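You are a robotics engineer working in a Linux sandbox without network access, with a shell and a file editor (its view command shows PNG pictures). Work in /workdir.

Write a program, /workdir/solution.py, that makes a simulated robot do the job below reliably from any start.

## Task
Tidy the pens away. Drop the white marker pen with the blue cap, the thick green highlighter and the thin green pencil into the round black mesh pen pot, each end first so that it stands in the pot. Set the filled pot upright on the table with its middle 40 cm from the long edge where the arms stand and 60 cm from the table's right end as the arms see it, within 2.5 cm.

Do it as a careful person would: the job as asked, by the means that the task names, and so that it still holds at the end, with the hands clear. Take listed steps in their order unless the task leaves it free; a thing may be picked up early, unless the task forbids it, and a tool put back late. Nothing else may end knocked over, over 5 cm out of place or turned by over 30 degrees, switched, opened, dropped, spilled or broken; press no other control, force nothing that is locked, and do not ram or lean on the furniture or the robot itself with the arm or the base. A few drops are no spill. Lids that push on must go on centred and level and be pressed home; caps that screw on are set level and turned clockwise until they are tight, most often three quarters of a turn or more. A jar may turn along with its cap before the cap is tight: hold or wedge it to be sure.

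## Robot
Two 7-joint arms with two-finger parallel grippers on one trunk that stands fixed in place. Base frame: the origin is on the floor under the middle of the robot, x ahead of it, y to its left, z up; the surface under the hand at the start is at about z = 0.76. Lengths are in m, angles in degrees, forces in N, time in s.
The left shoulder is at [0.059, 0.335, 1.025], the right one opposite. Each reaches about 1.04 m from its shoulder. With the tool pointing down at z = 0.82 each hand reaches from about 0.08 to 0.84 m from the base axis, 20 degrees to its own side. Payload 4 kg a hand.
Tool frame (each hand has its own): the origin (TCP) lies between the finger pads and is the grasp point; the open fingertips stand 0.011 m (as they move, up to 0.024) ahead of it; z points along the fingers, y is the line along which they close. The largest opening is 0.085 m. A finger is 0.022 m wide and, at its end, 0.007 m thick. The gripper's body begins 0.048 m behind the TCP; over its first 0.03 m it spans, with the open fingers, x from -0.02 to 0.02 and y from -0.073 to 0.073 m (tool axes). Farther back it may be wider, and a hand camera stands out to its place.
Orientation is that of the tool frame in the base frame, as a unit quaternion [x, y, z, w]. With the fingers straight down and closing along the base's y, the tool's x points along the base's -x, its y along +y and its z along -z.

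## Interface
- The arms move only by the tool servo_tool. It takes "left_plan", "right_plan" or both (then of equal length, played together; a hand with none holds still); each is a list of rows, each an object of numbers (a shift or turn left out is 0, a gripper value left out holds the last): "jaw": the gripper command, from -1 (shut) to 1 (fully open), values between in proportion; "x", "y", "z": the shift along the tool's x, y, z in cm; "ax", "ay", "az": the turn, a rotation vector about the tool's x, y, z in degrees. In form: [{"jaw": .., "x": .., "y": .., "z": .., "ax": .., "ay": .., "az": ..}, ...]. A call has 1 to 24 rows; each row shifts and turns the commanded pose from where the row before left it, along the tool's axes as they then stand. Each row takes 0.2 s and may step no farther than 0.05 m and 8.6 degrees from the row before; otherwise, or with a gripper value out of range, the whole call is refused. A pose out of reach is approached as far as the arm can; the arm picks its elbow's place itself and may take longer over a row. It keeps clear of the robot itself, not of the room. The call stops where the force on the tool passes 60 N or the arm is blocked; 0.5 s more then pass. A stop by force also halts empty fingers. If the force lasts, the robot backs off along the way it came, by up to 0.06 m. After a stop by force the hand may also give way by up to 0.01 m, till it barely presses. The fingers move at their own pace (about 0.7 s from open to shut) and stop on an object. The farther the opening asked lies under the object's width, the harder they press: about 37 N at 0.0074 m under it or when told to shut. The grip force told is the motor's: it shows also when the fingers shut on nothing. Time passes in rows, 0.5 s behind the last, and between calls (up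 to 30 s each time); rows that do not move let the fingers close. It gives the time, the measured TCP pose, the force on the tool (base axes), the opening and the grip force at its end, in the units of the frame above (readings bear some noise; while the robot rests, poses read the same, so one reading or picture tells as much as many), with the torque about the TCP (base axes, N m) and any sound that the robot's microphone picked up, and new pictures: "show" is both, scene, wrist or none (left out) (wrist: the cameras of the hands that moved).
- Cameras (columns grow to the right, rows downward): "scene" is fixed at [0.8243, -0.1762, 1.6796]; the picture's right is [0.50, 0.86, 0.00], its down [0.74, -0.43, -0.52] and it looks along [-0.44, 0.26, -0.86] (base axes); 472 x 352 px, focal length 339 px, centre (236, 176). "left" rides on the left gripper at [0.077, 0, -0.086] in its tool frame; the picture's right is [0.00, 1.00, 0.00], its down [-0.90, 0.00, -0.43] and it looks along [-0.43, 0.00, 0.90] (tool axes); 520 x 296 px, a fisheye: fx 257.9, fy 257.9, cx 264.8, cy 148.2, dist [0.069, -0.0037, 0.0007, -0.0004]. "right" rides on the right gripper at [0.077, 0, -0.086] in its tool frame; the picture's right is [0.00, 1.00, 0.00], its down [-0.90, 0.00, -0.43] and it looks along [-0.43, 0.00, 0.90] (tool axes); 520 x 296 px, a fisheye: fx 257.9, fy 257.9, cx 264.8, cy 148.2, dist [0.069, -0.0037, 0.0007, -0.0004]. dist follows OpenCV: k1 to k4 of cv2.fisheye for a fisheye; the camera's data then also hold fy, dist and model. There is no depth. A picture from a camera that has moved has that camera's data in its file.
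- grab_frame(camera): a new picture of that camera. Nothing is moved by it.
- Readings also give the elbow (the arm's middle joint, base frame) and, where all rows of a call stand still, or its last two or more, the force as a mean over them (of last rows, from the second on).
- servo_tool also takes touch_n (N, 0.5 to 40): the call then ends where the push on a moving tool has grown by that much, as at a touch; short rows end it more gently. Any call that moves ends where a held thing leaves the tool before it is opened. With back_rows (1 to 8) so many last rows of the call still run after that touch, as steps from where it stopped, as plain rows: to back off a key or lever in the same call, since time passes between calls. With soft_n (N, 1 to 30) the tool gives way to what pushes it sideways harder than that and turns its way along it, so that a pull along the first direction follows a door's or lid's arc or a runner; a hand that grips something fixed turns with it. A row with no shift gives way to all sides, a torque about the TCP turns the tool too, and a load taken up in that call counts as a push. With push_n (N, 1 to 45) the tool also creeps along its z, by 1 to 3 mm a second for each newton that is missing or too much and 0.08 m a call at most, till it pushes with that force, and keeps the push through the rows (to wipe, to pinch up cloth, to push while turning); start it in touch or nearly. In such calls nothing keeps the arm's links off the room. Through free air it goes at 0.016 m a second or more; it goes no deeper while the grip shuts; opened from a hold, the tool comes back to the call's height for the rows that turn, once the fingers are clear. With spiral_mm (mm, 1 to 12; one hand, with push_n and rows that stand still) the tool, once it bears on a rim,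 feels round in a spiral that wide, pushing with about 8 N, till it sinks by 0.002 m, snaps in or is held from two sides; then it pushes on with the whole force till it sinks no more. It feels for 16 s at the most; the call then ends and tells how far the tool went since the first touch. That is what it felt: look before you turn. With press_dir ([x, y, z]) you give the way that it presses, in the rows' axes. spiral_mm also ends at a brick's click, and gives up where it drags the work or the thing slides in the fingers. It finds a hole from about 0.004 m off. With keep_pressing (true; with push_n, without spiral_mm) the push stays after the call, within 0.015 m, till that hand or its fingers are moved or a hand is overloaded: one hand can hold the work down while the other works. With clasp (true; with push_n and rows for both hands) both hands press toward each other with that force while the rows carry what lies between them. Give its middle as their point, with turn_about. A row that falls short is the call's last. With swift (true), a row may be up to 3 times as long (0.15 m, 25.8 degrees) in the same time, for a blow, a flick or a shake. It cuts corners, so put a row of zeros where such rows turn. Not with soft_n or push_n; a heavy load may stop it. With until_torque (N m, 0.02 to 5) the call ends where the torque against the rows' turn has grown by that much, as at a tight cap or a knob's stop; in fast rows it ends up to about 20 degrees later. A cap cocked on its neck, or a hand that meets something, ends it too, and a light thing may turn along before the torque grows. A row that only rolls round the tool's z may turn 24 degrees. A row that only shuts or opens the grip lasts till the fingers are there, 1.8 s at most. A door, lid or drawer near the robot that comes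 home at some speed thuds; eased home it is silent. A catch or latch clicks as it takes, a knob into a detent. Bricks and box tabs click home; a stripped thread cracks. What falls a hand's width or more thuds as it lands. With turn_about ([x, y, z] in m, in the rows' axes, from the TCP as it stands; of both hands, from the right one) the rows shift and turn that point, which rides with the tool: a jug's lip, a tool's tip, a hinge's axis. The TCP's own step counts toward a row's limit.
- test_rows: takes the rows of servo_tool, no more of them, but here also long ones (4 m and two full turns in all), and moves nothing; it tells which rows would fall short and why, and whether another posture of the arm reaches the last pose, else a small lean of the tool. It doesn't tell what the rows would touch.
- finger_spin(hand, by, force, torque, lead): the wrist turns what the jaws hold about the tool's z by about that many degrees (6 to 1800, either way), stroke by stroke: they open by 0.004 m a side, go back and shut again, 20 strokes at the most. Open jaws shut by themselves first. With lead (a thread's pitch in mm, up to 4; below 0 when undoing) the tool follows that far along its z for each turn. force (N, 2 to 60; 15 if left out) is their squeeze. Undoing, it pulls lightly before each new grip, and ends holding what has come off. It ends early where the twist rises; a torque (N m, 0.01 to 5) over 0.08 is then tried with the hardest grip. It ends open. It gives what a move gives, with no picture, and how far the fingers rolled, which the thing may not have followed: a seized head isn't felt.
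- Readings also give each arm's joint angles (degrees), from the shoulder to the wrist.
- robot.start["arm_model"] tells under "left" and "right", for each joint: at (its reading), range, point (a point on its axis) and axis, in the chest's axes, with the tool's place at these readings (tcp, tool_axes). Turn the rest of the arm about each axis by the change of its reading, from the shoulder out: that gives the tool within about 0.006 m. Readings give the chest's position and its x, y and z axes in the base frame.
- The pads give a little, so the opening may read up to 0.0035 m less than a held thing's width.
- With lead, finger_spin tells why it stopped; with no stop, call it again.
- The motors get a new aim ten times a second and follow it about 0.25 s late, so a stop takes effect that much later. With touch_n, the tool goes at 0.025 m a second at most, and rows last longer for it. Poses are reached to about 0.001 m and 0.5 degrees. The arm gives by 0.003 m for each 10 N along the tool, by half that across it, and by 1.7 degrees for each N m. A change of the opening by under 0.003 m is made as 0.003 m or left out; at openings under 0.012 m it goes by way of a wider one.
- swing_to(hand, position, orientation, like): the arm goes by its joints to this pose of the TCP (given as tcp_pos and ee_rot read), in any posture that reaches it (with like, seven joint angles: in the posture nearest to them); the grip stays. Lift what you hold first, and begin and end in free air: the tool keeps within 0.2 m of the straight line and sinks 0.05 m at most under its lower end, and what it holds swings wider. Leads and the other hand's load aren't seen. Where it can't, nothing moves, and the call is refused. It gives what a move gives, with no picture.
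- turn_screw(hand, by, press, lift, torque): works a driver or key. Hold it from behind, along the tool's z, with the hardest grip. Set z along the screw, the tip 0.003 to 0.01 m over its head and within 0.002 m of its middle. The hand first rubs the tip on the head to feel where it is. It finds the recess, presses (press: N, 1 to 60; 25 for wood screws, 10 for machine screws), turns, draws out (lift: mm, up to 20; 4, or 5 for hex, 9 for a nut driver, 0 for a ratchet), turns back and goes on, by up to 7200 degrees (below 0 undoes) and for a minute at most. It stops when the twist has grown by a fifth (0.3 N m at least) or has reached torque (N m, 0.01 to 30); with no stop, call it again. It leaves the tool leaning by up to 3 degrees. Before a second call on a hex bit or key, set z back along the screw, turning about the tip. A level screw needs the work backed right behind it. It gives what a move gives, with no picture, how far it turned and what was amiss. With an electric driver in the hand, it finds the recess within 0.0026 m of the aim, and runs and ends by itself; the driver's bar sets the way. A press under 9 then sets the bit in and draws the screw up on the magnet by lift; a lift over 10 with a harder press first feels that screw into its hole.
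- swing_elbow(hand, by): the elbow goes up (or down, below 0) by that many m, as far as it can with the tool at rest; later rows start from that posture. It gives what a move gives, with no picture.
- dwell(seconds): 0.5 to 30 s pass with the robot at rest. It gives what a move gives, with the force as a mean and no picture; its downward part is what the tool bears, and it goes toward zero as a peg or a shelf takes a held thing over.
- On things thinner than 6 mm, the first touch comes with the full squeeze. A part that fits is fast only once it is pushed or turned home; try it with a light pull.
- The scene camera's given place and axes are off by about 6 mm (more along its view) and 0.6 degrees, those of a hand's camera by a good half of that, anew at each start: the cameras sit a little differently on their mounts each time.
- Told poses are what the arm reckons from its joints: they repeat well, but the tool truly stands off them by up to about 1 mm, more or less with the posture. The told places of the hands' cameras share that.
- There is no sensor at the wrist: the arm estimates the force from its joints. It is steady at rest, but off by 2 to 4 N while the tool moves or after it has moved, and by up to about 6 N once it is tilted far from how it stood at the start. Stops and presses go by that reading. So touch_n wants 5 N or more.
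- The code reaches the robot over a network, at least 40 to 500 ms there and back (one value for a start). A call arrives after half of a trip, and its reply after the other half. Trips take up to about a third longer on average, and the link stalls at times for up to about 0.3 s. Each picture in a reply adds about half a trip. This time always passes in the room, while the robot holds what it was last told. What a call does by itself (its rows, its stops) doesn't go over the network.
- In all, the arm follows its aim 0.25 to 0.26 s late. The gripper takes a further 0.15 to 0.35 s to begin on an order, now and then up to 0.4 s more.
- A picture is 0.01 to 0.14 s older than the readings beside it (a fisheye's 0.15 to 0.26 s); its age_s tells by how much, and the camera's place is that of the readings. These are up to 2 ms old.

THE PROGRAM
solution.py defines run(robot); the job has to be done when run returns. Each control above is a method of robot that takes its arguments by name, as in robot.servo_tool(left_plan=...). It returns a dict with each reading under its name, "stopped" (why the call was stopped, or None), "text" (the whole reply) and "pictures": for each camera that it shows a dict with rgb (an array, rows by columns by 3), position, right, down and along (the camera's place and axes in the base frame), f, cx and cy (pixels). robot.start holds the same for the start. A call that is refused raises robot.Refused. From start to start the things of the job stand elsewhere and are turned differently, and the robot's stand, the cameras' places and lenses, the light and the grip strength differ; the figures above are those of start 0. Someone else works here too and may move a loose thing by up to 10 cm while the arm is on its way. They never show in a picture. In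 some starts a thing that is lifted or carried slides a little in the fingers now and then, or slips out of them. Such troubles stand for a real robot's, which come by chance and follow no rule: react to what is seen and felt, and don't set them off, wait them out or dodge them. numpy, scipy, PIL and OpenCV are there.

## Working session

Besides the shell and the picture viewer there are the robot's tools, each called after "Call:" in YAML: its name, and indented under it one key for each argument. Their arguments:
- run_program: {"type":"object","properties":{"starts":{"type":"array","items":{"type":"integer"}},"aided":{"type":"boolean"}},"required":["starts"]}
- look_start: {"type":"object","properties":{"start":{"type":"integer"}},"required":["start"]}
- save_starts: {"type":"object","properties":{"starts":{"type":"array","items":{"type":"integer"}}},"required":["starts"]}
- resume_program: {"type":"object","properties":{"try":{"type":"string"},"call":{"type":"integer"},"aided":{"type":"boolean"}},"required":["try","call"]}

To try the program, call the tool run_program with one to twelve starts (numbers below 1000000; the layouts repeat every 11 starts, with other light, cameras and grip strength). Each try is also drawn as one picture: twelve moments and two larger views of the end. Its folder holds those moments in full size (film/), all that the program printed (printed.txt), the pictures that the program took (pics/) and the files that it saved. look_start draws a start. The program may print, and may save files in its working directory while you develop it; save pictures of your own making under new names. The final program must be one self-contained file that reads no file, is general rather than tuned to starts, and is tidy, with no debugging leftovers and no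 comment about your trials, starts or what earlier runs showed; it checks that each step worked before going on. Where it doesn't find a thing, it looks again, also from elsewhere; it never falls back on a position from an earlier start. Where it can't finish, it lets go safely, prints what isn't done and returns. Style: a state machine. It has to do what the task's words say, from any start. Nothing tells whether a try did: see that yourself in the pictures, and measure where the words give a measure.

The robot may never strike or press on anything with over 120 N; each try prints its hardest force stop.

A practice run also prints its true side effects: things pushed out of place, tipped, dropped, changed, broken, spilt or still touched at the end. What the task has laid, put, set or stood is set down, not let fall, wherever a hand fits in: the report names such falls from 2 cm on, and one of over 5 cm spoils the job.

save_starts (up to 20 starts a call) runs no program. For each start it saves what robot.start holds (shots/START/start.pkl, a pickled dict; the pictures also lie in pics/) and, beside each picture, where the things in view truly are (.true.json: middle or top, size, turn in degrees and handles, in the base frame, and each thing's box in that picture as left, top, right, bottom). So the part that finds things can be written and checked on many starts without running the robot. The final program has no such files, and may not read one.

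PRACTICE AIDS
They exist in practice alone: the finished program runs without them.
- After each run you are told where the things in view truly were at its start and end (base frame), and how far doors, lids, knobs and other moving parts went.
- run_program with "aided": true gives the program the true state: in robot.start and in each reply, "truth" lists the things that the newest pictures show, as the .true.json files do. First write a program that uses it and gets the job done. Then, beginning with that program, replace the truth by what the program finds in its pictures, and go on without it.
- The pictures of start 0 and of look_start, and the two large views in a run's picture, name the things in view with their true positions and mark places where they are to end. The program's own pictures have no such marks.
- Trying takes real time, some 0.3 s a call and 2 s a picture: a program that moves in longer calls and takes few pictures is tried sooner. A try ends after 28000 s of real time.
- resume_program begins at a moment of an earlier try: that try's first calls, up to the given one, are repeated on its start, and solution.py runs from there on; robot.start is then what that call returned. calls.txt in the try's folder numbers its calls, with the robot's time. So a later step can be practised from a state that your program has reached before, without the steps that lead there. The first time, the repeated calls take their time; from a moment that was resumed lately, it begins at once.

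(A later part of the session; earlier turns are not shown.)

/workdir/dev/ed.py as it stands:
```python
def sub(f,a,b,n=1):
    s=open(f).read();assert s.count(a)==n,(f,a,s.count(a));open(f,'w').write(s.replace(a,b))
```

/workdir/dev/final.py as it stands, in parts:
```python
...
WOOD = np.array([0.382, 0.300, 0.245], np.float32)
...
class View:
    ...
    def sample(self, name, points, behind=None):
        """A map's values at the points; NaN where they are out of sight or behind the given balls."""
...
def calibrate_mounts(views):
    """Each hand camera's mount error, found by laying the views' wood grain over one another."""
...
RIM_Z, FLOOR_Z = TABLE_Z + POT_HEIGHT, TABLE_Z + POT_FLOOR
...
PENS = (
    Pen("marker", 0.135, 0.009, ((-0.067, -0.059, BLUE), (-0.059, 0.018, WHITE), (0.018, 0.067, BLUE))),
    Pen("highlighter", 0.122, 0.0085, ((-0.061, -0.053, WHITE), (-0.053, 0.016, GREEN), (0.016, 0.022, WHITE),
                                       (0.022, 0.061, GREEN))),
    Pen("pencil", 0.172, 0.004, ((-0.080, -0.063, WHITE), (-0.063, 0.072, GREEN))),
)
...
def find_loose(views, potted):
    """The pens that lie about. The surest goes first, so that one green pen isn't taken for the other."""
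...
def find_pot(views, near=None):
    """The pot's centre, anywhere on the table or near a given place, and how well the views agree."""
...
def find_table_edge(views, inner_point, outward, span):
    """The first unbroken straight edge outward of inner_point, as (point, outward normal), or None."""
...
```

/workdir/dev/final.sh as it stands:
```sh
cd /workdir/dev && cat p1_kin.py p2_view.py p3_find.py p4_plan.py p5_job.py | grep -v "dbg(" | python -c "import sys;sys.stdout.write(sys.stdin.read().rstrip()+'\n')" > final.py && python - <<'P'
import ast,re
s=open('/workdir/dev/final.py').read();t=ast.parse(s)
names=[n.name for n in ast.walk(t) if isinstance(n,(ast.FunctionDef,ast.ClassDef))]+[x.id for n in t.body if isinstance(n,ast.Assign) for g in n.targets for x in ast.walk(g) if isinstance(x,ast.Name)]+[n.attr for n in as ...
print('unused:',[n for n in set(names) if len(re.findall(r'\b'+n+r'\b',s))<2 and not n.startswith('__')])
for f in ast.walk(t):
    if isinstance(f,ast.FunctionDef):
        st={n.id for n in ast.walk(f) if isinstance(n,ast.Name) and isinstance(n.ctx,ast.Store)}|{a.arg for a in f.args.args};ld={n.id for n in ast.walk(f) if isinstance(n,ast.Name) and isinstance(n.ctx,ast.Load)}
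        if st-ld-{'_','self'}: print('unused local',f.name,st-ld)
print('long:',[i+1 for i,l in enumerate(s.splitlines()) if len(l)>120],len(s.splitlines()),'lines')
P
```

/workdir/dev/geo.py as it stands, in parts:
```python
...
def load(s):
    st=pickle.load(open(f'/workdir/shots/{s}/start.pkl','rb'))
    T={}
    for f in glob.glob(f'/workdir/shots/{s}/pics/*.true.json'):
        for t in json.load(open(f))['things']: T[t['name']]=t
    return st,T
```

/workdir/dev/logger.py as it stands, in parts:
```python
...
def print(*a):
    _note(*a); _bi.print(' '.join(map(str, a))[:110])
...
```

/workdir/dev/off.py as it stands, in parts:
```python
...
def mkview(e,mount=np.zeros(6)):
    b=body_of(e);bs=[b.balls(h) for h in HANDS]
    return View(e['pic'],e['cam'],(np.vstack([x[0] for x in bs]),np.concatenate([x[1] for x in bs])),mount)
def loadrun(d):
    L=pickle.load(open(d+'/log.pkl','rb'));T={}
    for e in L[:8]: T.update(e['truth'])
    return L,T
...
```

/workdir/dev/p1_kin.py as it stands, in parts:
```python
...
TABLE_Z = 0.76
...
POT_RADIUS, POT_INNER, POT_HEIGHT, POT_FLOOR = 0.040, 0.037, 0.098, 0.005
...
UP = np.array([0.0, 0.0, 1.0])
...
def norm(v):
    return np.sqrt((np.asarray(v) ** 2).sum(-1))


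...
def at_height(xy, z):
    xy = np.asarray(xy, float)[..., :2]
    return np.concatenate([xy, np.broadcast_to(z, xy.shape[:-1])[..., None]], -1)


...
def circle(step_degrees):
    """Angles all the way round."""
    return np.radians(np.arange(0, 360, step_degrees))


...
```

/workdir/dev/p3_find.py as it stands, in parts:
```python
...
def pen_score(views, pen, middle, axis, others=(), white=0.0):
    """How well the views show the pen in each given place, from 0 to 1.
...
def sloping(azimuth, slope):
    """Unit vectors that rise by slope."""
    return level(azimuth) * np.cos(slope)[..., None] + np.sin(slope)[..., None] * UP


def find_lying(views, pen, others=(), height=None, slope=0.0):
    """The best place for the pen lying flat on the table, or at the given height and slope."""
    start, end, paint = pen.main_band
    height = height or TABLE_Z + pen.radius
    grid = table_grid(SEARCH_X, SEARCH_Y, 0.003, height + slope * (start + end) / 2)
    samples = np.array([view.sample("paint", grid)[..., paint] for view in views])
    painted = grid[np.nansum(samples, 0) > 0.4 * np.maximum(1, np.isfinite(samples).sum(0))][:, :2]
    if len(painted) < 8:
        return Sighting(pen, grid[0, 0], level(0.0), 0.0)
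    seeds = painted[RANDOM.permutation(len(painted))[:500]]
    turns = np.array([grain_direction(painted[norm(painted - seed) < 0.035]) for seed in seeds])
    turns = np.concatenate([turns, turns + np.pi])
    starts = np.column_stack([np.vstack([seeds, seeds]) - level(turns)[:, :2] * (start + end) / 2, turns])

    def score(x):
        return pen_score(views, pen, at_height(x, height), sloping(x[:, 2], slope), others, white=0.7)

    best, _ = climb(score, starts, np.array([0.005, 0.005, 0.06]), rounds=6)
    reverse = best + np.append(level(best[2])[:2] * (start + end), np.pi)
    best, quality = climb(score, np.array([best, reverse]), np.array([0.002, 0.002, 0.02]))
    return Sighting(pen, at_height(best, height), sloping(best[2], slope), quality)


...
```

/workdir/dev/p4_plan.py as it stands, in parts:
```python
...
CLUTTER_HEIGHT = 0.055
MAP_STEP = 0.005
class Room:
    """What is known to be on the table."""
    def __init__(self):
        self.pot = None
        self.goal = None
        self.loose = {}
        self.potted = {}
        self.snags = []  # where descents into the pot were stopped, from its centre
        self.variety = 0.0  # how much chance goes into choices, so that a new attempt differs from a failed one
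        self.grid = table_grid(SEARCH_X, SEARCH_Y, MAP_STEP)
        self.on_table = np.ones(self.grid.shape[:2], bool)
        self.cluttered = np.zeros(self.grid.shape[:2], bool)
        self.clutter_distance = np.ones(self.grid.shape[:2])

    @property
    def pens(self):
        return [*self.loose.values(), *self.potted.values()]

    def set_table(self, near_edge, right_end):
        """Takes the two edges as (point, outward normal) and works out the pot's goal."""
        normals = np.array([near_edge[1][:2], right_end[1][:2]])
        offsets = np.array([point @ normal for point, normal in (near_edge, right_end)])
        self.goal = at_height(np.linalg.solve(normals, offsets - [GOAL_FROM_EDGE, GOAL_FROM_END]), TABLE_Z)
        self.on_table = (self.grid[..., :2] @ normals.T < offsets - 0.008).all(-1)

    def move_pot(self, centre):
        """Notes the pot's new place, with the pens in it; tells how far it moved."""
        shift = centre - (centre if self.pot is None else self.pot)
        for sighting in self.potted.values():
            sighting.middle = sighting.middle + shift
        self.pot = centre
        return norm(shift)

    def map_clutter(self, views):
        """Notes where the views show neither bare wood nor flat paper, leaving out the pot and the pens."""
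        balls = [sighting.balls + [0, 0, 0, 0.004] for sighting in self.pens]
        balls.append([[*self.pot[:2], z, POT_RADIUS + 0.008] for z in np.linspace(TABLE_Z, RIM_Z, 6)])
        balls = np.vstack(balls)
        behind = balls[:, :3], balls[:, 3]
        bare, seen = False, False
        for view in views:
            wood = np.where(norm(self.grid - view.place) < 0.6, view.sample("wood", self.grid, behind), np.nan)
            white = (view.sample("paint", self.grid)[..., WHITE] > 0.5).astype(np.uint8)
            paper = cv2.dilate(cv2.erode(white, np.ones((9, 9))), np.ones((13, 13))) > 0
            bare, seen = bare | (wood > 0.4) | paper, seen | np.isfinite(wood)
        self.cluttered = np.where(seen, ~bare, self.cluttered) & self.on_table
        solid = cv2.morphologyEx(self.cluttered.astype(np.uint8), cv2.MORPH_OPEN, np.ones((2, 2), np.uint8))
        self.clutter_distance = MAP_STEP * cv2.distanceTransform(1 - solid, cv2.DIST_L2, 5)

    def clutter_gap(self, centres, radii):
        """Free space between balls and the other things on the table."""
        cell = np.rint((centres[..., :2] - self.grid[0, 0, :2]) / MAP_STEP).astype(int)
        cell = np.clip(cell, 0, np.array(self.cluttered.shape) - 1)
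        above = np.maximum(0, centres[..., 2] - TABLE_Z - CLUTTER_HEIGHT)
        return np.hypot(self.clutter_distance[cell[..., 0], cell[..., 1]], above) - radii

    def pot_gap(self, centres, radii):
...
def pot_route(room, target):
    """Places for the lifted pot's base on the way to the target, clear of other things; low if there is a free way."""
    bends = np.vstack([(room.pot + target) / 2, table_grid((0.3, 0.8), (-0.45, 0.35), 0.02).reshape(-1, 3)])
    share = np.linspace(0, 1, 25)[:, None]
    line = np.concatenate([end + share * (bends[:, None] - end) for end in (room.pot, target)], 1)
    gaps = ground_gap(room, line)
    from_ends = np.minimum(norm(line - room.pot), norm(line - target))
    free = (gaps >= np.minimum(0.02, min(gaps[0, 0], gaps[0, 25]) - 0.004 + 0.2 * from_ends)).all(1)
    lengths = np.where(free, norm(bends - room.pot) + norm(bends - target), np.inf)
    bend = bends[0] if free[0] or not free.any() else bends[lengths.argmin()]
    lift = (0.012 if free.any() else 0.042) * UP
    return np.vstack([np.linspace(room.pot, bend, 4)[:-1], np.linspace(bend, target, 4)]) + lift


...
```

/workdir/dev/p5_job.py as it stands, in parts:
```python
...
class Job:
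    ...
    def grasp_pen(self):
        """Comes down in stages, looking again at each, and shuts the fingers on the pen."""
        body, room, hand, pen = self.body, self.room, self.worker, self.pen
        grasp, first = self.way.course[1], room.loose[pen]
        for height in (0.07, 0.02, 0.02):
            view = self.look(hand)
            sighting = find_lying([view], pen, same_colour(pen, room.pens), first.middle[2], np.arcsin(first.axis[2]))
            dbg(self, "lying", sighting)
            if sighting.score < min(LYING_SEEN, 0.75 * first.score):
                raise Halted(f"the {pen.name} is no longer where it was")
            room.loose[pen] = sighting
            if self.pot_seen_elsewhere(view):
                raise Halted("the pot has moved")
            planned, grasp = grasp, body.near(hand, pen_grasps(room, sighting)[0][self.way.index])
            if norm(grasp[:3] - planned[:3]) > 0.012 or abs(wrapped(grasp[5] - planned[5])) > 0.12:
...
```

```bash
cd /workdir && grep -n "lying.* 0\.[567]\|standing.* 0\.[234]\|pot 0\.[234]" runs/017_start*/dbg.txt | cut -c1-170; grep -h "glance" runs/017_start*/dbg.txt | awk '{print $2,$3}' | sort -k2 -n | tail -12
```

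```text
runs/017_start21/dbg.txt:4:   lying marker 0.93 [0.292 0.217 0.769] ax [-0.34 -0.94  0.  ] err [ 0 -1  0]
runs/017_start21/dbg.txt:5:   lying highlighter 0.91 [ 0.407 -0.217  0.768] ax [-0.2   0.98  0.  ] err [ 0 -1  0]
runs/017_start21/dbg.txt:6:   lying pencil 0.85 [0.55  0.008 0.764] ax [-0.98  0.19  0.  ] err [-1  0  0]
runs/017_start21/dbg.txt:11:   lying marker 0.92 [0.292 0.218 0.769] ax [-0.35 -0.94  0.  ] err [0 0 0]
runs/017_start21/dbg.txt:13:   lying marker 0.92 [0.292 0.218 0.769] ax [-0.35 -0.94  0.  ] err [0 0 0]
runs/017_start21/dbg.txt:15:   lying marker 0.78 [0.343 0.196 0.769] ax [-0.24 -0.97  0.  ] err [ 0 -2  0]
runs/017_start21/dbg.txt:22:   lying marker 0.91 [0.343 0.198 0.769] ax [-0.22 -0.98  0.  ] err [0 0 0]
runs/017_start21/dbg.txt:24:   lying marker 0.91 [0.342 0.197 0.769] ax [-0.22 -0.97  0.  ] err [-1 -1  0]
runs/017_start21/dbg.txt:26:   lying marker 0.83 [0.342 0.196 0.769] ax [-0.22 -0.97  0.  ] err [-1 -2  0]
runs/017_start21/dbg.txt:35:   lying marker 0.92 [0.342 0.198 0.769] ax [-0.22 -0.98  0.  ] err [0 0 0]
runs/017_start21/dbg.txt:36:   lying highlighter 0.90 [ 0.407 -0.218  0.768] ax [-0.2   0.98  0.  ] err [ 0 -2  0]
runs/017_start21/dbg.txt:37:   lying pencil 0.85 [0.55  0.008 0.764] ax [-0.98  0.19  0.  ] err [-1  0  0]
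runs/017_start21/dbg.txt:42:   lying marker 0.90 [0.342 0.198 0.769] ax [-0.22 -0.98  0.  ] err [0 0 0]
runs/017_start21/dbg.txt:44:   lying marker 0.91 [0.342 0.197 0.769] ax [-0.22 -0.98  0.  ] err [ 0 -1  0]
runs/017_start21/dbg.txt:46:   lying marker 0.84 [0.341 0.197 0.769] ax [-0.21 -0.98  0.  ] err [-1 -1  0]
runs/017_start21/dbg.txt:65:   standing marker 0.67 [ 0.365 -0.1    0.833] ax [ 0. -0. -1.] err [0 1 1]
runs/017_start21/dbg.txt:70:   lying highlighter 0.91 [ 0.408 -0.218  0.768] ax [-0.21  0.98  0.  ] err [ 1 -2  0]
runs/017_start21/dbg.txt:72:   lying highlighter 0.91 [ 0.408 -0.217  0.768] ax [-0.2   0.98  0.  ] err [ 1 -1  0]
runs/017_start21/dbg.txt:74:   lying highlighter 0.86 [ 0.408 -0.218  0.768] ax [-0.2   0.98  0.  ] err [ 1 -2  0]
runs/017_start21/dbg.txt:93:   standing marker 0.57 [ 0.365 -0.101  0.833] ax [ 0.01 -0.   -1.  ] err [0 0 1]
runs/017_start21/dbg.txt:94:   standing highlighter 0.68 [ 0.39  -0.102  0.827] ax [ 0.01  0.01 -1.  ] err [1 1 2]
runs/017_start21/dbg.txt:99:   lying pencil 0.76 [0.547 0.009 0.764] ax [-0.98  0.18  0.  ] err [-4  1  0]
runs/017_start21/dbg.txt:101:   lying pencil 0.75 [0.55  0.006 0.764] ax [-0.98  0.19  0.  ] err [-1 -2  0]
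runs/017_start21/dbg.txt:103:   lying pencil 0.79 [0.552 0.005 0.764] ax [-0.98  0.19  0.  ] err [ 1 -3  0]
runs/017_start21/dbg.txt:112:   lying pencil 0.86 [0.547 0.004 0.764] ax [-0.98  0.19  0.  ] err [0 0 0]
runs/017_start21/dbg.txt:117:   standing marker 0.75 [ 0.365 -0.1    0.832] ax [-0.01 -0.   -1.  ] err [0 1 0]
runs/017_start21/dbg.txt:118:   standing highlighter 0.69 [ 0.39  -0.102  0.826] ax [ 0.  0. -1.] err [1 1 1]
runs/017_start21/dbg.txt:123:   lying pencil 0.92 [0.548 0.004 0.764] ax [-0.98  0.19  0.  ] err [1 0 0]
runs/017_start21/dbg.txt:125:   lying pencil 0.92 [0.548 0.004 0.764] ax [-0.98  0.2   0.  ] err [1 0 0]
runs/017_start21/dbg.txt:127:   lying pencil 0.92 [0.548 0.005 0.764] ax [-0.98  0.21  0.  ] err [1 1 0]
runs/017_start21/dbg.txt:146:   standing marker 0.75 [ 0.365 -0.101  0.832] ax [ 0.   -0.01 -1.  ] err [0 0 1]
runs/017_start21/dbg.txt:147:   standing highlighter 0.64 [ 0.389 -0.103  0.826] ax [ 0. -0. -1.] err [0 0 1]
runs/017_start21/dbg.txt:148:   standing pencil 0.74 [ 0.4   -0.088  0.842] ax [-0.57  0.06 -0.82] err [6 0 6]
runs/017_start26/dbg.txt:4:   lying pencil 0.89 [0.295 0.197 0.764] ax [1.   0.02 0.  ] err [ 1 -1  0]
runs/017_start26/dbg.txt:5:   lying highlighter 0.89 [0.477 0.214 0.768] ax [0.04 1.   0.  ] err [ 0 -2  0]
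runs/017_start26/dbg.txt:6:   lying marker 0.87 [ 0.256 -0.1    0.769] ax [-0.25  0.97  0.  ] err [-1 -2  0]
runs/017_start26/dbg.txt:11:   lying marker 0.92 [ 0.255 -0.099  0.769] ax [-0.25  0.97  0.  ] err [-2 -1  0]
runs/017_start26/dbg.txt:13:   lying marker 0.93 [ 0.255 -0.099  0.769] ax [-0.24  0.97  0.  ] err [-2 -1  0]
runs/017_start26/dbg.txt:15:   lying marker 0.92 [ 0.254 -0.098  0.769] ax [-0.24  0.97  0.  ] err [-3  0  0]
runs/017_start26/dbg.txt:26:   lying highlighter 0.89 [0.476 0.214 0.768] ax [0.04 1.   0.  ] err [-1 -2  0]
runs/017_start26/dbg.txt:27:   lying pencil 0.86 [0.295 0.197 0.764] ax [1.   0.02 0.  ] err [ 1 -1  0]
runs/017_start26/dbg.txt:37:   lying highlighter 0.89 [0.478 0.216 0.768] ax [0.04 1.   0.  ] err [1 0 0]
runs/017_start26/dbg.txt:39:   lying highlighter 0.91 [0.478 0.216 0.768] ax [0.05 1.   0.  ] err [1 0 0]
runs/017_start26/dbg.txt:41:   lying highlighter 0.87 [0.477 0.217 0.768] ax [0.03 1.   0.  ] err [0 1 0]
runs/017_start26/dbg.txt:66:   lying pencil 0.92 [0.296 0.198 0.764] ax [1.   0.03 0.  ] err [2 0 0]
runs/017_start26/dbg.txt:68:   lying pencil 0.92 [0.296 0.198 0.764] ax [1.   0.04 0.  ] err [2 0 0]
runs/017_start26/dbg.txt:70:   lying pencil 0.87 [0.297 0.199 0.764] ax [1.   0.03 0.  ] err [3 1 0]
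runs/017_start26/dbg.txt:97:   pot 0.43 [ 0.528 -0.165] err [2.3 1.1]
runs/017_start26/dbg.txt:107:   standing pencil 0.67 [ 0.624 -0.076  0.841] ax [0.13 0.45 0.88] err [ 0 -1 -1]
runs/017_start27/dbg.txt:4:   lying marker 0.95 [0.518 0.05  0.769] ax [-1.   -0.09  0.  ] err [ 1 -1  0]
runs/017_start27/dbg.txt:5:   lying pencil 0.92 [0.37  0.186 0.764] ax [0.89 0.46 0.  ] err [1 0 0]
runs/017_start27/dbg.txt:6:   lying highlighter 0.91 [ 0.734 -0.217  0.768] ax [ 0.7  -0.71  0.  ] err [0 0 0]
runs/017_start27/dbg.txt:11:   lying marker 0.91 [0.519 0.049 0.769] ax [-1.   -0.09  0.  ] err [ 2 -2  0]
runs/017_start27/dbg.txt:13:   lying marker 0.92 [0.518 0.049 0.769] ax [-1.   -0.08  0.  ] err [ 1 -2  0]
runs/017_start27/dbg.txt:15:   lying marker 0.92 [0.519 0.049 0.769] ax [-1.   -0.09  0.  ] err [ 2 -2  0]
runs/017_start27/dbg.txt:39:   lying highlighter 0.91 [ 0.733 -0.219  0.768] ax [ 0.69 -0.72  0.  ] err [-1 -2  0]
runs/017_start27/dbg.txt:41:   lying highlighter 0.91 [ 0.733 -0.219  0.768] ax [ 0.69 -0.72  0.  ] err [-1 -2  0]
runs/017_start27/dbg.txt:43:   lying highlighter 0.88 [ 0.733 -0.219  0.768] ax [ 0.69 -0.72  0.  ] err [-1 -2  0]
runs/017_start27/dbg.txt:68:   lying pencil 0.92 [0.37  0.188 0.764] ax [0.88 0.47 0.  ] err [1 2 0]
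runs/017_start27/dbg.txt:70:   lying pencil 0.92 [0.37  0.188 0.764] ax [0.88 0.47 0.  ] err [1 2 0]
runs/017_start27/dbg.txt:72:   lying pencil 0.90 [0.37  0.189 0.764] ax [0.88 0.48 0.  ] err [1 3 0]
runs/017_start27/dbg.txt:82:   lying pencil 0.90 [0.516 0.08  0.764] ax [-0.8  0.6  0. ] err [0 0 0]
runs/017_start27/dbg.txt:93:   lying pencil 0.92 [0.515 0.079 0.764] ax [-0.8  0.6  0. ] err [-1 -1  0]
runs/017_start27/dbg.txt:95:   lying pencil 0.86 [0.513 0.081 0.764] ax [-0.8  0.6  0. ] err [-3  1  0]
runs/017_start27/dbg.txt:97:   lying pencil 0.80 [0.507 0.083 0.764] ax [ 0.79 -0.61  0.  ] err [-9  3  0]
runs/017_start27/dbg.txt:104:   lying pencil 0.90 [0.515 0.079 0.764] ax [-0.81  0.59  0.  ] err [-1 -1  0]
runs/017_start27/dbg.txt:111:   lying pencil 0.92 [0.515 0.079 0.764] ax [-0.81  0.59  0.  ] err [-1 -1  0]
runs/017_start27/dbg.txt:113:   lying pencil 0.85 [0.513 0.081 0.764] ax [-0.81  0.59  0.  ] err [-3  1  0]
runs/017_start27/dbg.txt:115:   lying pencil 0.79 [0.513 0.079 0.764] ax [-0.8   0.61  0.  ] err [-3 -1  0]
runs/017_start27/dbg.txt:154:   standing highlighter 0.63 [ 0.662 -0.16   0.823] ax [-0.32  0.35 -0.88] err [0 0 2]
runs/017_start27/dbg.txt:155:   standing pencil 0.66 [ 0.688 -0.143  0.836] ax [0.46 0.33 0.82] err [ 1 -1  0]
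runs/017_start28/dbg.txt:4:   lying marker 0.93 [0.37  0.108 0.769] ax [-0.03  1.    0.  ] err [-2 -1  0]
runs/017_start28/dbg.txt:5:   lying pencil 0.92 [0.459 0.329 0.764] ax [0.83 0.56 0.  ] err [0 0 0]
runs/017_start28/dbg.txt:6:   lying highlighter 0.90 [0.66  0.017 0.768] ax [-0.94  0.33  0.  ] err [ 0 -1  0]
runs/017_start28/dbg.txt:11:   lying marker 0.93 [0.371 0.109 0.769] ax [-0.03  1.    0.  ] err [-1  0  0]
runs/017_start28/dbg.txt:13:   lying marker 0.93 [0.371 0.109 0.769] ax [-0.03  1.    0.  ] err [-1  0  0]
runs/017_start28/dbg.txt:15:   lying marker 0.82 [0.371 0.11  0.769] ax [-0.04  1.    0.  ] err [-1  1  0]
runs/017_start28/dbg.txt:39:   lying highlighter 0.88 [0.66  0.017 0.768] ax [-0.95  0.33  0.  ] err [ 0 -1  0]
runs/017_start28/dbg.txt:41:   lying highlighter 0.88 [0.661 0.016 0.768] ax [-0.94  0.33  0.  ] err [ 1 -2  0]
runs/017_start28/dbg.txt:43:   lying highlighter 0.89 [0.661 0.016 0.768] ax [-0.95  0.33  0.  ] err [ 1 -2  0]
runs/017_start28/dbg.txt:63:   standing highlighter 0.62 [ 0.489 -0.16   0.827] ax [ 0.01 -0.01  1.  ] err [1 0 2]
runs/017_start28/dbg.txt:68:   lying pencil 0.90 [0.459 0.33  0.764] ax [0.82 0.57 0.  ] err [0 1 0]
runs/017_start28/dbg.txt:70:   lying pencil 0.85 [0.459 0.33  0.764] ax [0.82 0.57 0.  ] err [0 1 0]
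runs/017_start28/dbg.txt:72:   lying pencil 0.83 [0.46  0.331 0.764] ax [0.82 0.57 0.  ] err [1 2 0]
runs/017_start28/dbg.txt:91:   standing marker 0.41 [ 0.51  -0.144  0.832] ax [-0.02 -0.01 -1.  ] err [1 0 1]
runs/017_start28/dbg.txt:92:   standing highlighter 0.66 [ 0.488 -0.159  0.826] ax [0.   0.01 1.  ] err [0 1 1]
runs/017_start28/dbg.txt:107:   standing marker 0.45 [ 0.689 -0.083  0.832] ax [-0.01  0.   -1.  ] err [ 1 -1  1]
runs/017_start29/dbg.txt:4:   lying highlighter 0.91 [ 0.566 -0.084  0.768] ax [ 0.75 -0.66  0.  ] err [0 0 0]
runs/017_start29/dbg.txt:5:   lying marker 0.89 [ 0.308 -0.098  0.769] ax [ 0.38 -0.93  0.  ] err [2 2 0]
runs/017_start29/dbg.txt:6:   lying pencil 0.78 [0.29  0.128 0.764] ax [-0.96  0.28  0.  ] err [2 2 0]
runs/017_start29/dbg.txt:11:   lying marker 0.92 [ 0.307 -0.098  0.769] ax [ 0.37 -0.93  0.  ] err [1 2 0]
runs/017_start29/dbg.txt:13:   lying marker 0.93 [ 0.307 -0.097  0.769] ax [ 0.37 -0.93  0.  ] err [1 3 0]
runs/017_start29/dbg.txt:15:   lying marker 0.92 [ 0.307 -0.097  0.769] ax [ 0.38 -0.93  0.  ] err [1 3 0]
runs/017_start29/dbg.txt:34:   standing marker 0.65 [ 0.437 -0.032  0.834] ax [-0.04 -0.    1.  ] err [ 3 -1  2]
runs/017_start29/dbg.txt:39:   lying highlighter 0.91 [ 0.565 -0.083  0.768] ax [ 0.74 -0.67  0.  ] err [-1  1  0]
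runs/017_start29/dbg.txt:41:   lying highlighter 0.92 [ 0.565 -0.083  0.768] ax [ 0.74 -0.67  0.  ] err [-1  1  0]
runs/017_start29/dbg.txt:43:   lying highlighter 0.91 [ 0.565 -0.083  0.768] ax [ 0.75 -0.66  0.  ] err [-1  1  0]
runs/017_start29/dbg.txt:62:   standing marker 0.62 [ 0.437 -0.029  0.833] ax [-0.03 -0.04  1.  ] err [3 2 2]
runs/017_start29/dbg.txt:63:   standing highlighter 0.65 [ 0.461 -0.05   0.829] ax [ 0.   -0.01  1.  ] err [6 2 4]
runs/017_start29/dbg.txt:68:   lying pencil 0.91 [0.289 0.127 0.764] ax [-0.97  0.26  0.  ] err [1 1 0]
runs/017_start29/dbg.txt:70:   lying pencil 0.91 [0.288 0.129 0.764] ax [-0.96  0.28  0.  ] err [0 3 0]
runs/017_start29/dbg.txt:72:   lying pencil 0.88 [0.285 0.131 0.764] ax [-0.96  0.28  0.  ] err [-3  5  0]
runs/017_start29/dbg.txt:91:   standing marker 0.79 [ 0.449 -0.052  0.825] ax [ 0.3  -0.43  0.85] err [0 1 0]
runs/017_start29/dbg.txt:92:   standing highlighter 0.55 [ 0.438 -0.065  0.823] ax [ 0.26  0.42 -0.87] err [3 1 0]
runs/017_start29/dbg.txt:93:   standing pencil 0.68 [ 0.43  -0.035  0.835] ax [-0.07 -0.58 -0.81] err [-1  1 -1]
runs/017_start29/dbg.txt:107:   standing marker 0.81 [ 0.627 -0.151  0.827] ax [ 0.31 -0.45  0.84] err [-2  1  2]
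runs/017_start30/dbg.txt:4:   lying marker 0.93 [0.316 0.073 0.769] ax [0.15 0.99 0.  ] err [ 0 -1  0]
runs/017_start30/dbg.txt:5:   lying highlighter 0.88 [0.551 0.067 0.768] ax [-0.12 -0.99  0.  ] err [1 0 0]
runs/017_start30/dbg.txt:6:   lying pencil 0.86 [ 0.53  -0.043  0.764] ax [1.   0.08 0.  ] err [2 0 0]
runs/017_start30/dbg.txt:11:   lying marker 0.92 [0.316 0.073 0.769] ax [0.14 0.99 0.  ] err [ 0 -1  0]
runs/017_start30/dbg.txt:13:   lying marker 0.92 [0.315 0.072 0.769] ax [0.14 0.99 0.  ] err [-1 -2  0]
runs/017_start30/dbg.txt:15:   lying marker 0.81 [0.314 0.073 0.769] ax [0.14 0.99 0.  ] err [-2 -1  0]
runs/017_start30/dbg.txt:24:   lying highlighter 0.87 [0.551 0.066 0.768] ax [-0.12 -0.99  0.  ] err [ 1 -1  0]
runs/017_start30/dbg.txt:25:   lying marker 0.86 [0.314 0.072 0.769] ax [0.15 0.99 0.  ] err [-1  1  0]
runs/017_start30/dbg.txt:26:   lying pencil 0.85 [ 0.529 -0.043  0.764] ax [1.   0.08 0.  ] err [1 0 0]
runs/017_start30/dbg.txt:31:   lying marker 0.92 [0.314 0.07  0.769] ax [0.14 0.99 0.  ] err [-1 -1  0]
runs/017_start30/dbg.txt:33:   lying marker 0.92 [0.314 0.069 0.769] ax [0.13 0.99 0.  ] err [-1 -2  0]
runs/017_start30/dbg.txt:35:   lying marker 0.60 [0.306 0.009 0.769] ax [0.15 0.99 0.  ] err [-1 -1  0]
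runs/017_start30/dbg.txt:42:   lying marker 0.92 [0.307 0.009 0.769] ax [0.14 0.99 0.  ] err [ 0 -1  0]
runs/017_start30/dbg.txt:44:   lying marker 0.92 [0.306 0.009 0.769] ax [0.14 0.99 0.  ] err [-1 -1  0]
runs/017_start30/dbg.txt:46:   lying marker 0.81 [0.306 0.009 0.769] ax [0.14 0.99 0.  ] err [-1 -1  0]
runs/017_start30/dbg.txt:65:   standing marker 0.75 [ 0.482 -0.135  0.833] ax [-0.    0.01 -1.  ] err [ 1 -1  1]
runs/017_start30/dbg.txt:70:   lying highlighter 0.86 [0.551 0.068 0.768] ax [-0.11 -0.99  0.  ] err [1 1 0]
runs/017_start30/dbg.txt:72:   lying highlighter 0.89 [0.551 0.068 0.768] ax [-0.12 -0.99  0.  ] err [1 1 0]
runs/017_start30/dbg.txt:74:   lying highlighter 0.89 [0.551 0.068 0.768] ax [-0.11 -0.99  0.  ] err [1 1 0]
runs/017_start30/dbg.txt:83:   lying pencil 0.87 [ 0.53  -0.043  0.764] ax [1.   0.09 0.  ] err [2 0 0]
runs/017_start30/dbg.txt:84:   lying highlighter 0.85 [0.549 0.062 0.768] ax [-0.15 -0.99  0.  ] err [2 0 0]
runs/017_start30/dbg.txt:89:   standing marker 0.66 [ 0.482 -0.135  0.834] ax [-0.  0. -1.] err [ 1 -1  2]
runs/017_start30/dbg.txt:94:   lying highlighter 0.90 [0.548 0.063 0.768] ax [-0.14 -0.99  0.  ] err [1 1 0]
runs/017_start30/dbg.txt:96:   lying highlighter 0.91 [0.547 0.062 0.768] ax [-0.14 -0.99  0.  ] err [0 0 0]
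runs/017_start30/dbg.txt:98:   lying highlighter 0.86 [0.548 0.063 0.768] ax [-0.15 -0.99  0.  ] err [1 1 0]
runs/017_start30/dbg.txt:107:   lying pencil 0.87 [ 0.53  -0.044  0.764] ax [1.   0.08 0.  ] err [ 2 -1  0]
runs/017_start30/dbg.txt:108:   lying highlighter 0.84 [0.554 0.074 0.768] ax [-0.08 -1.    0.  ] err [ 1  0 -1]
runs/017_start30/dbg.txt:113:   standing marker 0.69 [ 0.482 -0.135  0.834] ax [-0.    0.01 -1.  ] err [ 1 -1  2]
runs/017_start30/dbg.txt:118:   lying highlighter 0.85 [0.554 0.076 0.768] ax [-0.09 -1.    0.  ] err [ 1  2 -1]
runs/017_start30/dbg.txt:120:   lying highlighter 0.88 [0.554 0.075 0.768] ax [-0.1 -1.   0. ] err [ 1  1 -1]
runs/017_start30/dbg.txt:122:   lying highlighter 0.89 [0.555 0.075 0.768] ax [-0.09 -1.    0.  ] err [ 2  1 -1]
runs/017_start30/dbg.txt:141:   standing marker 0.60 [ 0.482 -0.135  0.834] ax [-0.    0.01 -1.  ] err [ 1 -1  3]
runs/017_start30/dbg.txt:142:   standing highlighter 0.71 [ 0.46  -0.122  0.826] ax [-0.01 -0.    1.  ] err [ 0 -1  1]
runs/017_start30/dbg.txt:147:   lying pencil 0.91 [ 0.53  -0.042  0.764] ax [1.   0.09 0.  ] err [2 1 0]
runs/017_start30/dbg.txt:149:   lying pencil 0.91 [ 0.53  -0.041  0.764] ax [1.   0.09 0.  ] err [2 2 0]
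runs/017_start30/dbg.txt:151:   lying pencil 0.90 [ 0.53  -0.041  0.764] ax [1.   0.09 0.  ] err [2 2 0]
runs/017_start30/dbg.txt:170:   standing marker 0.37 [ 0.482 -0.134  0.835] ax [ 0.01  0.   -1.  ] err [ 2 -1  4]
runs/017_start30/dbg.txt:171:   standing highlighter 0.64 [ 0.46  -0.121  0.828] ax [0. 0. 1.] err [0 0 3]
runs/017_start30/dbg.txt:172:   standing pencil 0.76 [ 0.457 -0.165  0.841] ax [-0.47 -0.29  0.84] err [ 0 -1  4]
runs/017_start30/dbg.txt:187:   standing marker 0.35 [ 0.687 -0.131  0.833] ax [-0.01  0.   -1.  ] err [1 0 2]
0.0 114.0
0.0 114.2
0.04 115.1
0.06 115.8
0.04 116.5
0.04 116.9
0.03 117.3
0.05 120.3
0.01 120.4
0.05 121.2
0.01 123.2
0.18 135.0
```

```bash
cd /workdir/dev && python - <<'P'
from ed import sub
sub('p3_find.py','''def find_lying(views, pen, others=(), height=None, slope=0.0):
    """The best place for the pen lying flat on the table, or at the given height and slope."""
    start, end, paint = pen.main_band
    height = height or TABLE_Z + pen.radius
''','''def find_lying(views, pen, others=(), height=None, like=np.zeros(3)):
    """The best place for the pen lying on the table, or at the given height.

    If an earlier axis is given, the pen slopes like it and, in doubt, points the same way.
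    """
    start, end, paint = pen.main_band
    height, slope = height or TABLE_Z + pen.radius, np.arcsin(like[2])
''')
sub('p3_find.py','''        return pen_score(views, pen, at_height(x, height), sloping(x[:, 2], slope), others, white=0.7)
''','''        axis = sloping(x[:, 2], slope)
        return pen_score(views, pen, at_height(x, height), axis, others, white=0.7) - 0.1 * (axis @ like < 0)
''')
sub('p5_job.py','first.middle[2], np.arcsin(first.axis[2]))','first.middle[2], first.axis)')
sub('p4_plan.py','''        self.clutter_distance = np.ones(self.grid.shape[:2])
''','''        self.clutter_distance = self.paper_distance = np.ones(self.grid.shape[:2])
''')
sub('p4_plan.py','''        """Notes where the views show neither bare wood nor flat paper, leaving out the pot and the pens."""''',
'''        """Notes where the views show paper, and where other things than wood, paper, the pot and the pens."""''')
sub('p4_plan.py','''        bare, seen = False, False
''','''        bare, paper, seen = False, False, False
''')
sub('p4_plan.py','''            paper = cv2.dilate(cv2.erode(white, np.ones((9, 9))), np.ones((13, 13))) > 0
            bare, seen = bare | (wood > 0.4) | paper, seen | np.isfinite(wood)
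        self.cluttered = np.where(seen, ~bare, self.cluttered) & self.on_table
        solid = cv2.morphologyEx(self.cluttered.astype(np.uint8), cv2.MORPH_OPEN, np.ones((2, 2), np.uint8))
        self.clutter_distance = MAP_STEP * cv2.distanceTransform(1 - solid, cv2.DIST_L2, 5)

    def clutter_gap(self, centres, radii):
        """Free space between balls and the other things on the table."""
        cell = np.rint((centres[..., :2] - self.grid[0, 0, :2]) / MAP_STEP).astype(int)
        cell = np.clip(cell, 0, np.array(self.cluttered.shape) - 1)
        above = np.maximum(0, centres[..., 2] - TABLE_Z - CLUTTER_HEIGHT)
        return np.hypot(self.clutter_distance[cell[..., 0], cell[..., 1]], above) - radii
''','''            paper = paper | (cv2.dilate(cv2.erode(white, np.ones((9, 9))), np.ones((13, 13))) > 0)
            bare, seen = bare | (wood > 0.4), seen | np.isfinite(wood)
        self.cluttered = np.where(seen, ~bare & ~paper, self.cluttered) & self.on_table
        solid = cv2.morphologyEx(self.cluttered.astype(np.uint8), cv2.MORPH_OPEN, np.ones((2, 2), np.uint8))
        self.clutter_distance, self.paper_distance = (
            MAP_STEP * cv2.distanceTransform((mask == 0).astype(np.uint8), cv2.DIST_L2, 5) for mask in (solid, paper))

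    def cells(self, points):
        """Indices into the maps."""
        cell = np.rint((points[..., :2] - self.grid[0, 0, :2]) / MAP_STEP).astype(int)
        return tuple(np.moveaxis(np.clip(cell, 0, np.array(self.cluttered.shape) - 1), -1, 0))

    def clutter_gap(self, centres, radii):
        """Free space between balls and the other things on the table."""
        above = np.maximum(0, centres[..., 2] - TABLE_Z - CLUTTER_HEIGHT)
        return np.hypot(self.clutter_distance[self.cells(centres)], above) - radii
''')
sub('p4_plan.py','''    lengths = np.where(free, norm(bends - room.pot) + norm(bends - target), np.inf)
    bend = bends[0] if free[0] or not free.any() else bends[lengths.argmin()]
''','''    over_paper = (room.paper_distance[room.cells(line)] < POT_RADIUS).mean(1)  # a pot that sags would drag it along
    costs = (norm(bends - room.pot) + norm(bends - target)) * (1 + 5 * over_paper)
    bend = bends[np.where(free, costs, np.inf).argmin()]
''')
P
bash build.sh; bash final.sh; cat off.py; sed -n 1,40p t14.py
```

```text
unused: []
long: [] 1486 lines
import glob,pickle,time,os,sys
for _f in sorted(glob.glob('/workdir/dev/p[0-9]_*.py')): exec(compile(open(_f).read(),_f,'exec'))
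np.set_printoptions(precision=1,suppress=True,linewidth=170)
class R_: pass
def body_of(e):
    r=R_();r.start=e['st'];return Body(r)
def mkview(e,mount=np.zeros(6)):
    b=body_of(e);bs=[b.balls(h) for h in HANDS]
    return View(e['pic'],e['cam'],(np.vstack([x[0] for x in bs]),np.concatenate([x[1] for x in bs])),mount)
def loadrun(d):
    L=pickle.load(open(d+'/log.pkl','rb'));T={}
    for e in L[:8]: T.update(e['truth'])
    return L,T
SURV=sorted(glob.glob('/workdir/runs/00[56]_*'))
def calviews(d):
    L,T=loadrun(d);f=d+'/mounts.pkl'
    if not os.path.exists(f): pickle.dump(calibrate_mounts([mkview(e) for e in L[:8]]),open(f,'wb'))
    m=pickle.load(open(f,'rb'));return [mkview(e,m[e['cam']]) for e in L if e['cam']!='scene'],T,L
def save(im,name='o'): cv2.imwrite(f'/workdir/dev/{name}.png',(np.clip(np.nan_to_num(im),0,1)*255).astype(np.uint8)[...,::-1] if im.ndim==3 else (np.clip(np.nan_to_num(im),0,1)*255).astype(np.uint8))
exec(open('off.py').read())
src=open('p3_find.py').read();src=src[src.index('def find_standing'):src.index('def find_held')]
for d,i0 in [('012_start16',35),('012_start15',38),('012_start12',46),('012_start11',46)]:
    d='/workdir/runs/'+d;L,T=loadrun(d);m=pickle.load(open(d+'/mounts.pkl','rb'))
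    es=[e for e in L[i0:i0+3]];tr={}
    for e in es: tr.update(e['truth'])
    V=[mkview(e,m[e['cam']]) for e in es];pot=find_pot(V,at_height(tr['pen pot']['centre'],TABLE_Z))[0]
    print(d[-7:],1000*(pot-tr['pen pot']['centre'])[:2])
    for nm,s in (('base',src),('wide',src.replace('+ 0.002','+ 0.005')),('keep30',src.replace('keep=8, rounds=9','keep=30, rounds=14'))):
        exec(s);F=[];t0=time.time()
        for pen in PENS: F.append(find_standing(V,pen,pot,F))
        print('  ',nm,[round(s.score,2) for s in F],[round(1000*norm(s.middle-tr[n]['centre'])) for s,n in zip(F,('marker pen','highlighter','pencil'))],round(time.time()-t0,1))
```

```bash
cd /workdir/dev && cat > t17.py <<'P'
exec(open('off.py').read())
ims=[]
for d in ['015_start22','015_start23','015_start24','015_start25','017_start26','017_start27','017_start28','017_start29','017_start30','015_start20','017_start21']:
    d='/workdir/runs/'+d;L,T=loadrun(d);f=d+'/mounts.pkl'
    if not os.path.exists(f): pickle.dump(calibrate_mounts([mkview(e) for e in L[:8]]),open(f,'wb'))
    m=pickle.load(open(f,'rb'));V=[mkview(e,m[e['cam']]) for e in L[:8]]
    r=Room();r.set_table(find_table_edge(V,np.array([0.42,-0.15,TABLE_Z]),np.pi,0.9),find_table_edge(V,np.array([0.5,-0.5,TABLE_Z]),-np.pi/2,0.4))
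    r.move_pot(find_pot(V)[0]);r.loose=find_loose(V,{});r.map_clutter(V);r.loose={}
    im=np.zeros(r.cluttered.shape+(3,),np.uint8)+90;im[r.paper_distance==0]=255;im[r.clutter_distance==0]=(0,0,160);im=cv2.resize(im,None,fx=1,fy=1)
    for k,p in enumerate([r.pot,np.array([0.5,0.33,TABLE_Z])+[r.goal[0]-0.62,r.goal[1]+0.1,0]]):
        r.pot=p;rt=pot_route(r,r.goal);c=np.array(r.cells(rt)).T[:,::-1].astype(np.int32)
        cv2.polylines(im,[np.ascontiguousarray(c)],False,(0,255,0) if k==0 else (255,200,0),1);cv2.circle(im,tuple(map(int,c[0])),8,(0,255,0),1)
        print(d[-7:],k,'lift',round(rt[0,2]-TABLE_Z,3),np.round(rt[3,:2]*100),end=' | ')
    print();ims.append(im)
ims.append(ims[0]*0);cv2.imwrite('o.png',np.vstack([np.hstack(ims[i:i+4]) for i in (0,4,8)]))
d='/workdir/runs/017_start27';L,T=loadrun(d);m=pickle.load(open(d+'/mounts.pkl','rb'))
for e in L:
    if e['tag'].startswith('grasp_pen') and 350<float(e['tag'].split()[-1])<362:
        s=find_lying([mkview(e,m[e['cam']])],PENS[2],(),0.764,np.array([-.8,.6,0]));print(e['tag'],s.score,s.middle*1000,s.axis)
P
timeout 500 python t17.py
```

```text
start22 0 lift 0.012 [48.  0.] | start22 1 lift 0.012 [42. 21.] | 
start23 0 lift 0.012 [ 52. -13.] | start23 1 lift 0.012 [42. 15.] | 
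start24 0 lift 0.012 [ 66. -12.] | start24 1 lift 0.012 [46. 13.] | 
start25 0 lift 0.012 [ 52. -20.] | start25 1 lift 0.012 [42. 15.] | 
start26 0 lift 0.012 [ 57. -13.] | start26 1 lift 0.012 [42. 15.] | 
start27 0 lift 0.012 [ 69. -10.] | start27 1 lift 0.012 [46. 13.] | 
start28 0 lift 0.012 [ 59. -13.] | start28 1 lift 0.012 [46. 17.] | 
start29 0 lift 0.012 [ 53. -10.] | start29 1 lift 0.012 [42. 11.] | 
start30 0 lift 0.012 [ 57. -15.] | start30 1 lift 0.012 [48.  9.] | 
start20 0 lift 0.012 [52. -5.] | start20 1 lift 0.012 [46. 23.] | 
start21 0 lift 0.012 [50. -9.] | start21 1 lift 0.012 [42. 15.] | 
grasp_pen r 353 0.9151711444306528 [515.1  79.  764. ] [-0.8  0.6  0. ]
grasp_pen r 358 0.8624328223464509 [513.   80.6 764. ] [-0.8  0.6  0. ]
grasp_pen r 360 0.7939016243116188 [514.4  77.9 764. ] [-0.8  0.6  0. ]
```

View /workdir/dev/o.png

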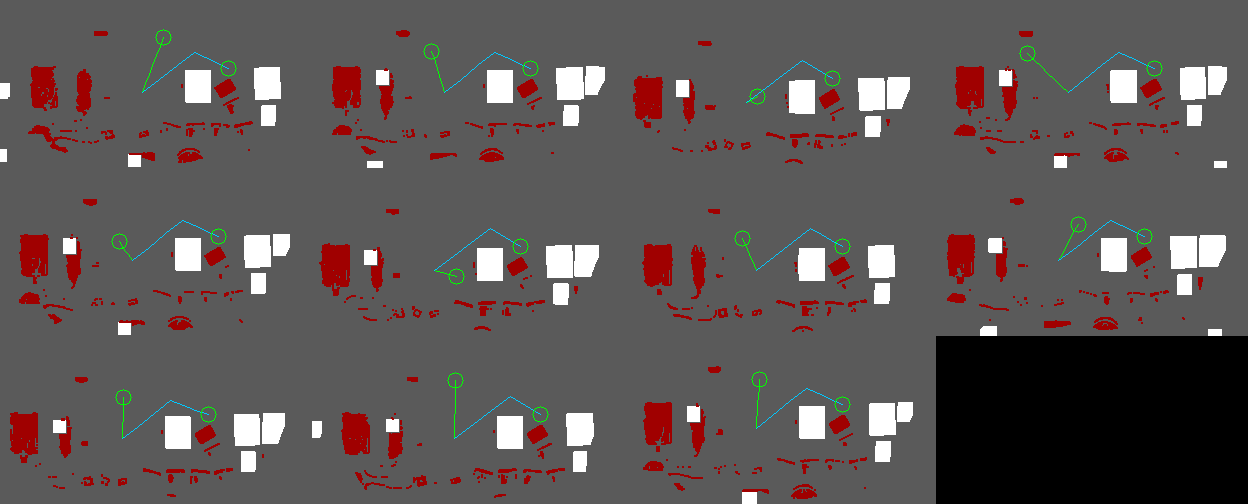

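```bash
cd /workdir/dev && cat > t18.py <<'P'
exec(open('off.py').read())
rows=[]
for d in ['015_start22','015_start25','017_start27','017_start30']:
    d='/workdir/runs/'+d;L,T=loadrun(d)
    m=pickle.load(open(d+'/mounts.pkl','rb'));V=[mkview(e,m[e['cam']]) for e in L[:8]]
    r=Room();r.set_table(find_table_edge(V,np.array([0.42,-0.15,TABLE_Z]),np.pi,0.9),find_table_edge(V,np.array([0.5,-0.5,TABLE_Z]),-np.pi/2,0.4))
    r.move_pot(find_pot(V)[0]);r.loose=find_loose(V,{})
    balls=[s.balls+[0,0,0,0.004] for s in r.pens];balls.append([[*r.pot[:2],z,POT_RADIUS+0.008] for z in np.linspace(TABLE_Z,RIM_Z,6)]);balls=np.vstack(balls);behind=balls[:,:3],balls[:,3]
    ims=[]
    tone=np.nanmedian([v.sample('tone',r.grid+0.006*UP) for v in V],0);ims.append((np.clip(np.nan_to_num(np.exp(tone)*(WOOD+0.02)),0,1)*255).astype(np.uint8)[...,::-1])
    for z,mode in ((0,'any'),(0.010,'any'),(0.010,'mean')):
        g=r.grid+z*UP
        W=np.array([np.where(norm(g-v.place)<0.6,v.sample('wood',g,behind),np.nan) for v in V]);seen=np.isfinite(W).any(0)
        bare=(W>0.4).any(0) if mode=='any' else np.nansum(W,0)>0.4*np.isfinite(W).sum(0)
        c=(seen&~bare&r.on_table).astype(np.uint8);s=cv2.morphologyEx(c,cv2.MORPH_OPEN,np.ones((2,2),np.uint8))
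        im=np.zeros(c.shape+(3,),np.uint8)+90;im[c>0]=(0,200,200);im[s>0]=(0,0,200);ims.append(im)
    rows.append(np.hstack([cv2.resize(i[:140,40:240],None,fx=1.6,fy=1.6,interpolation=cv2.INTER_NEAREST) for i in ims]))
cv2.imwrite('o.png',np.vstack(rows))
P
timeout 500 python t18.py 2>&1 | grep -v Warn
```

```text
  tone=np.nanmedian([v.sample('tone',r.grid+0.006*UP) for v in V],0);ims.append((np.clip(np.nan_to_num(np.exp(tone)*(WOOD+0.02)),0,1)*255).astype(np.uint8)[...,::-1])
```

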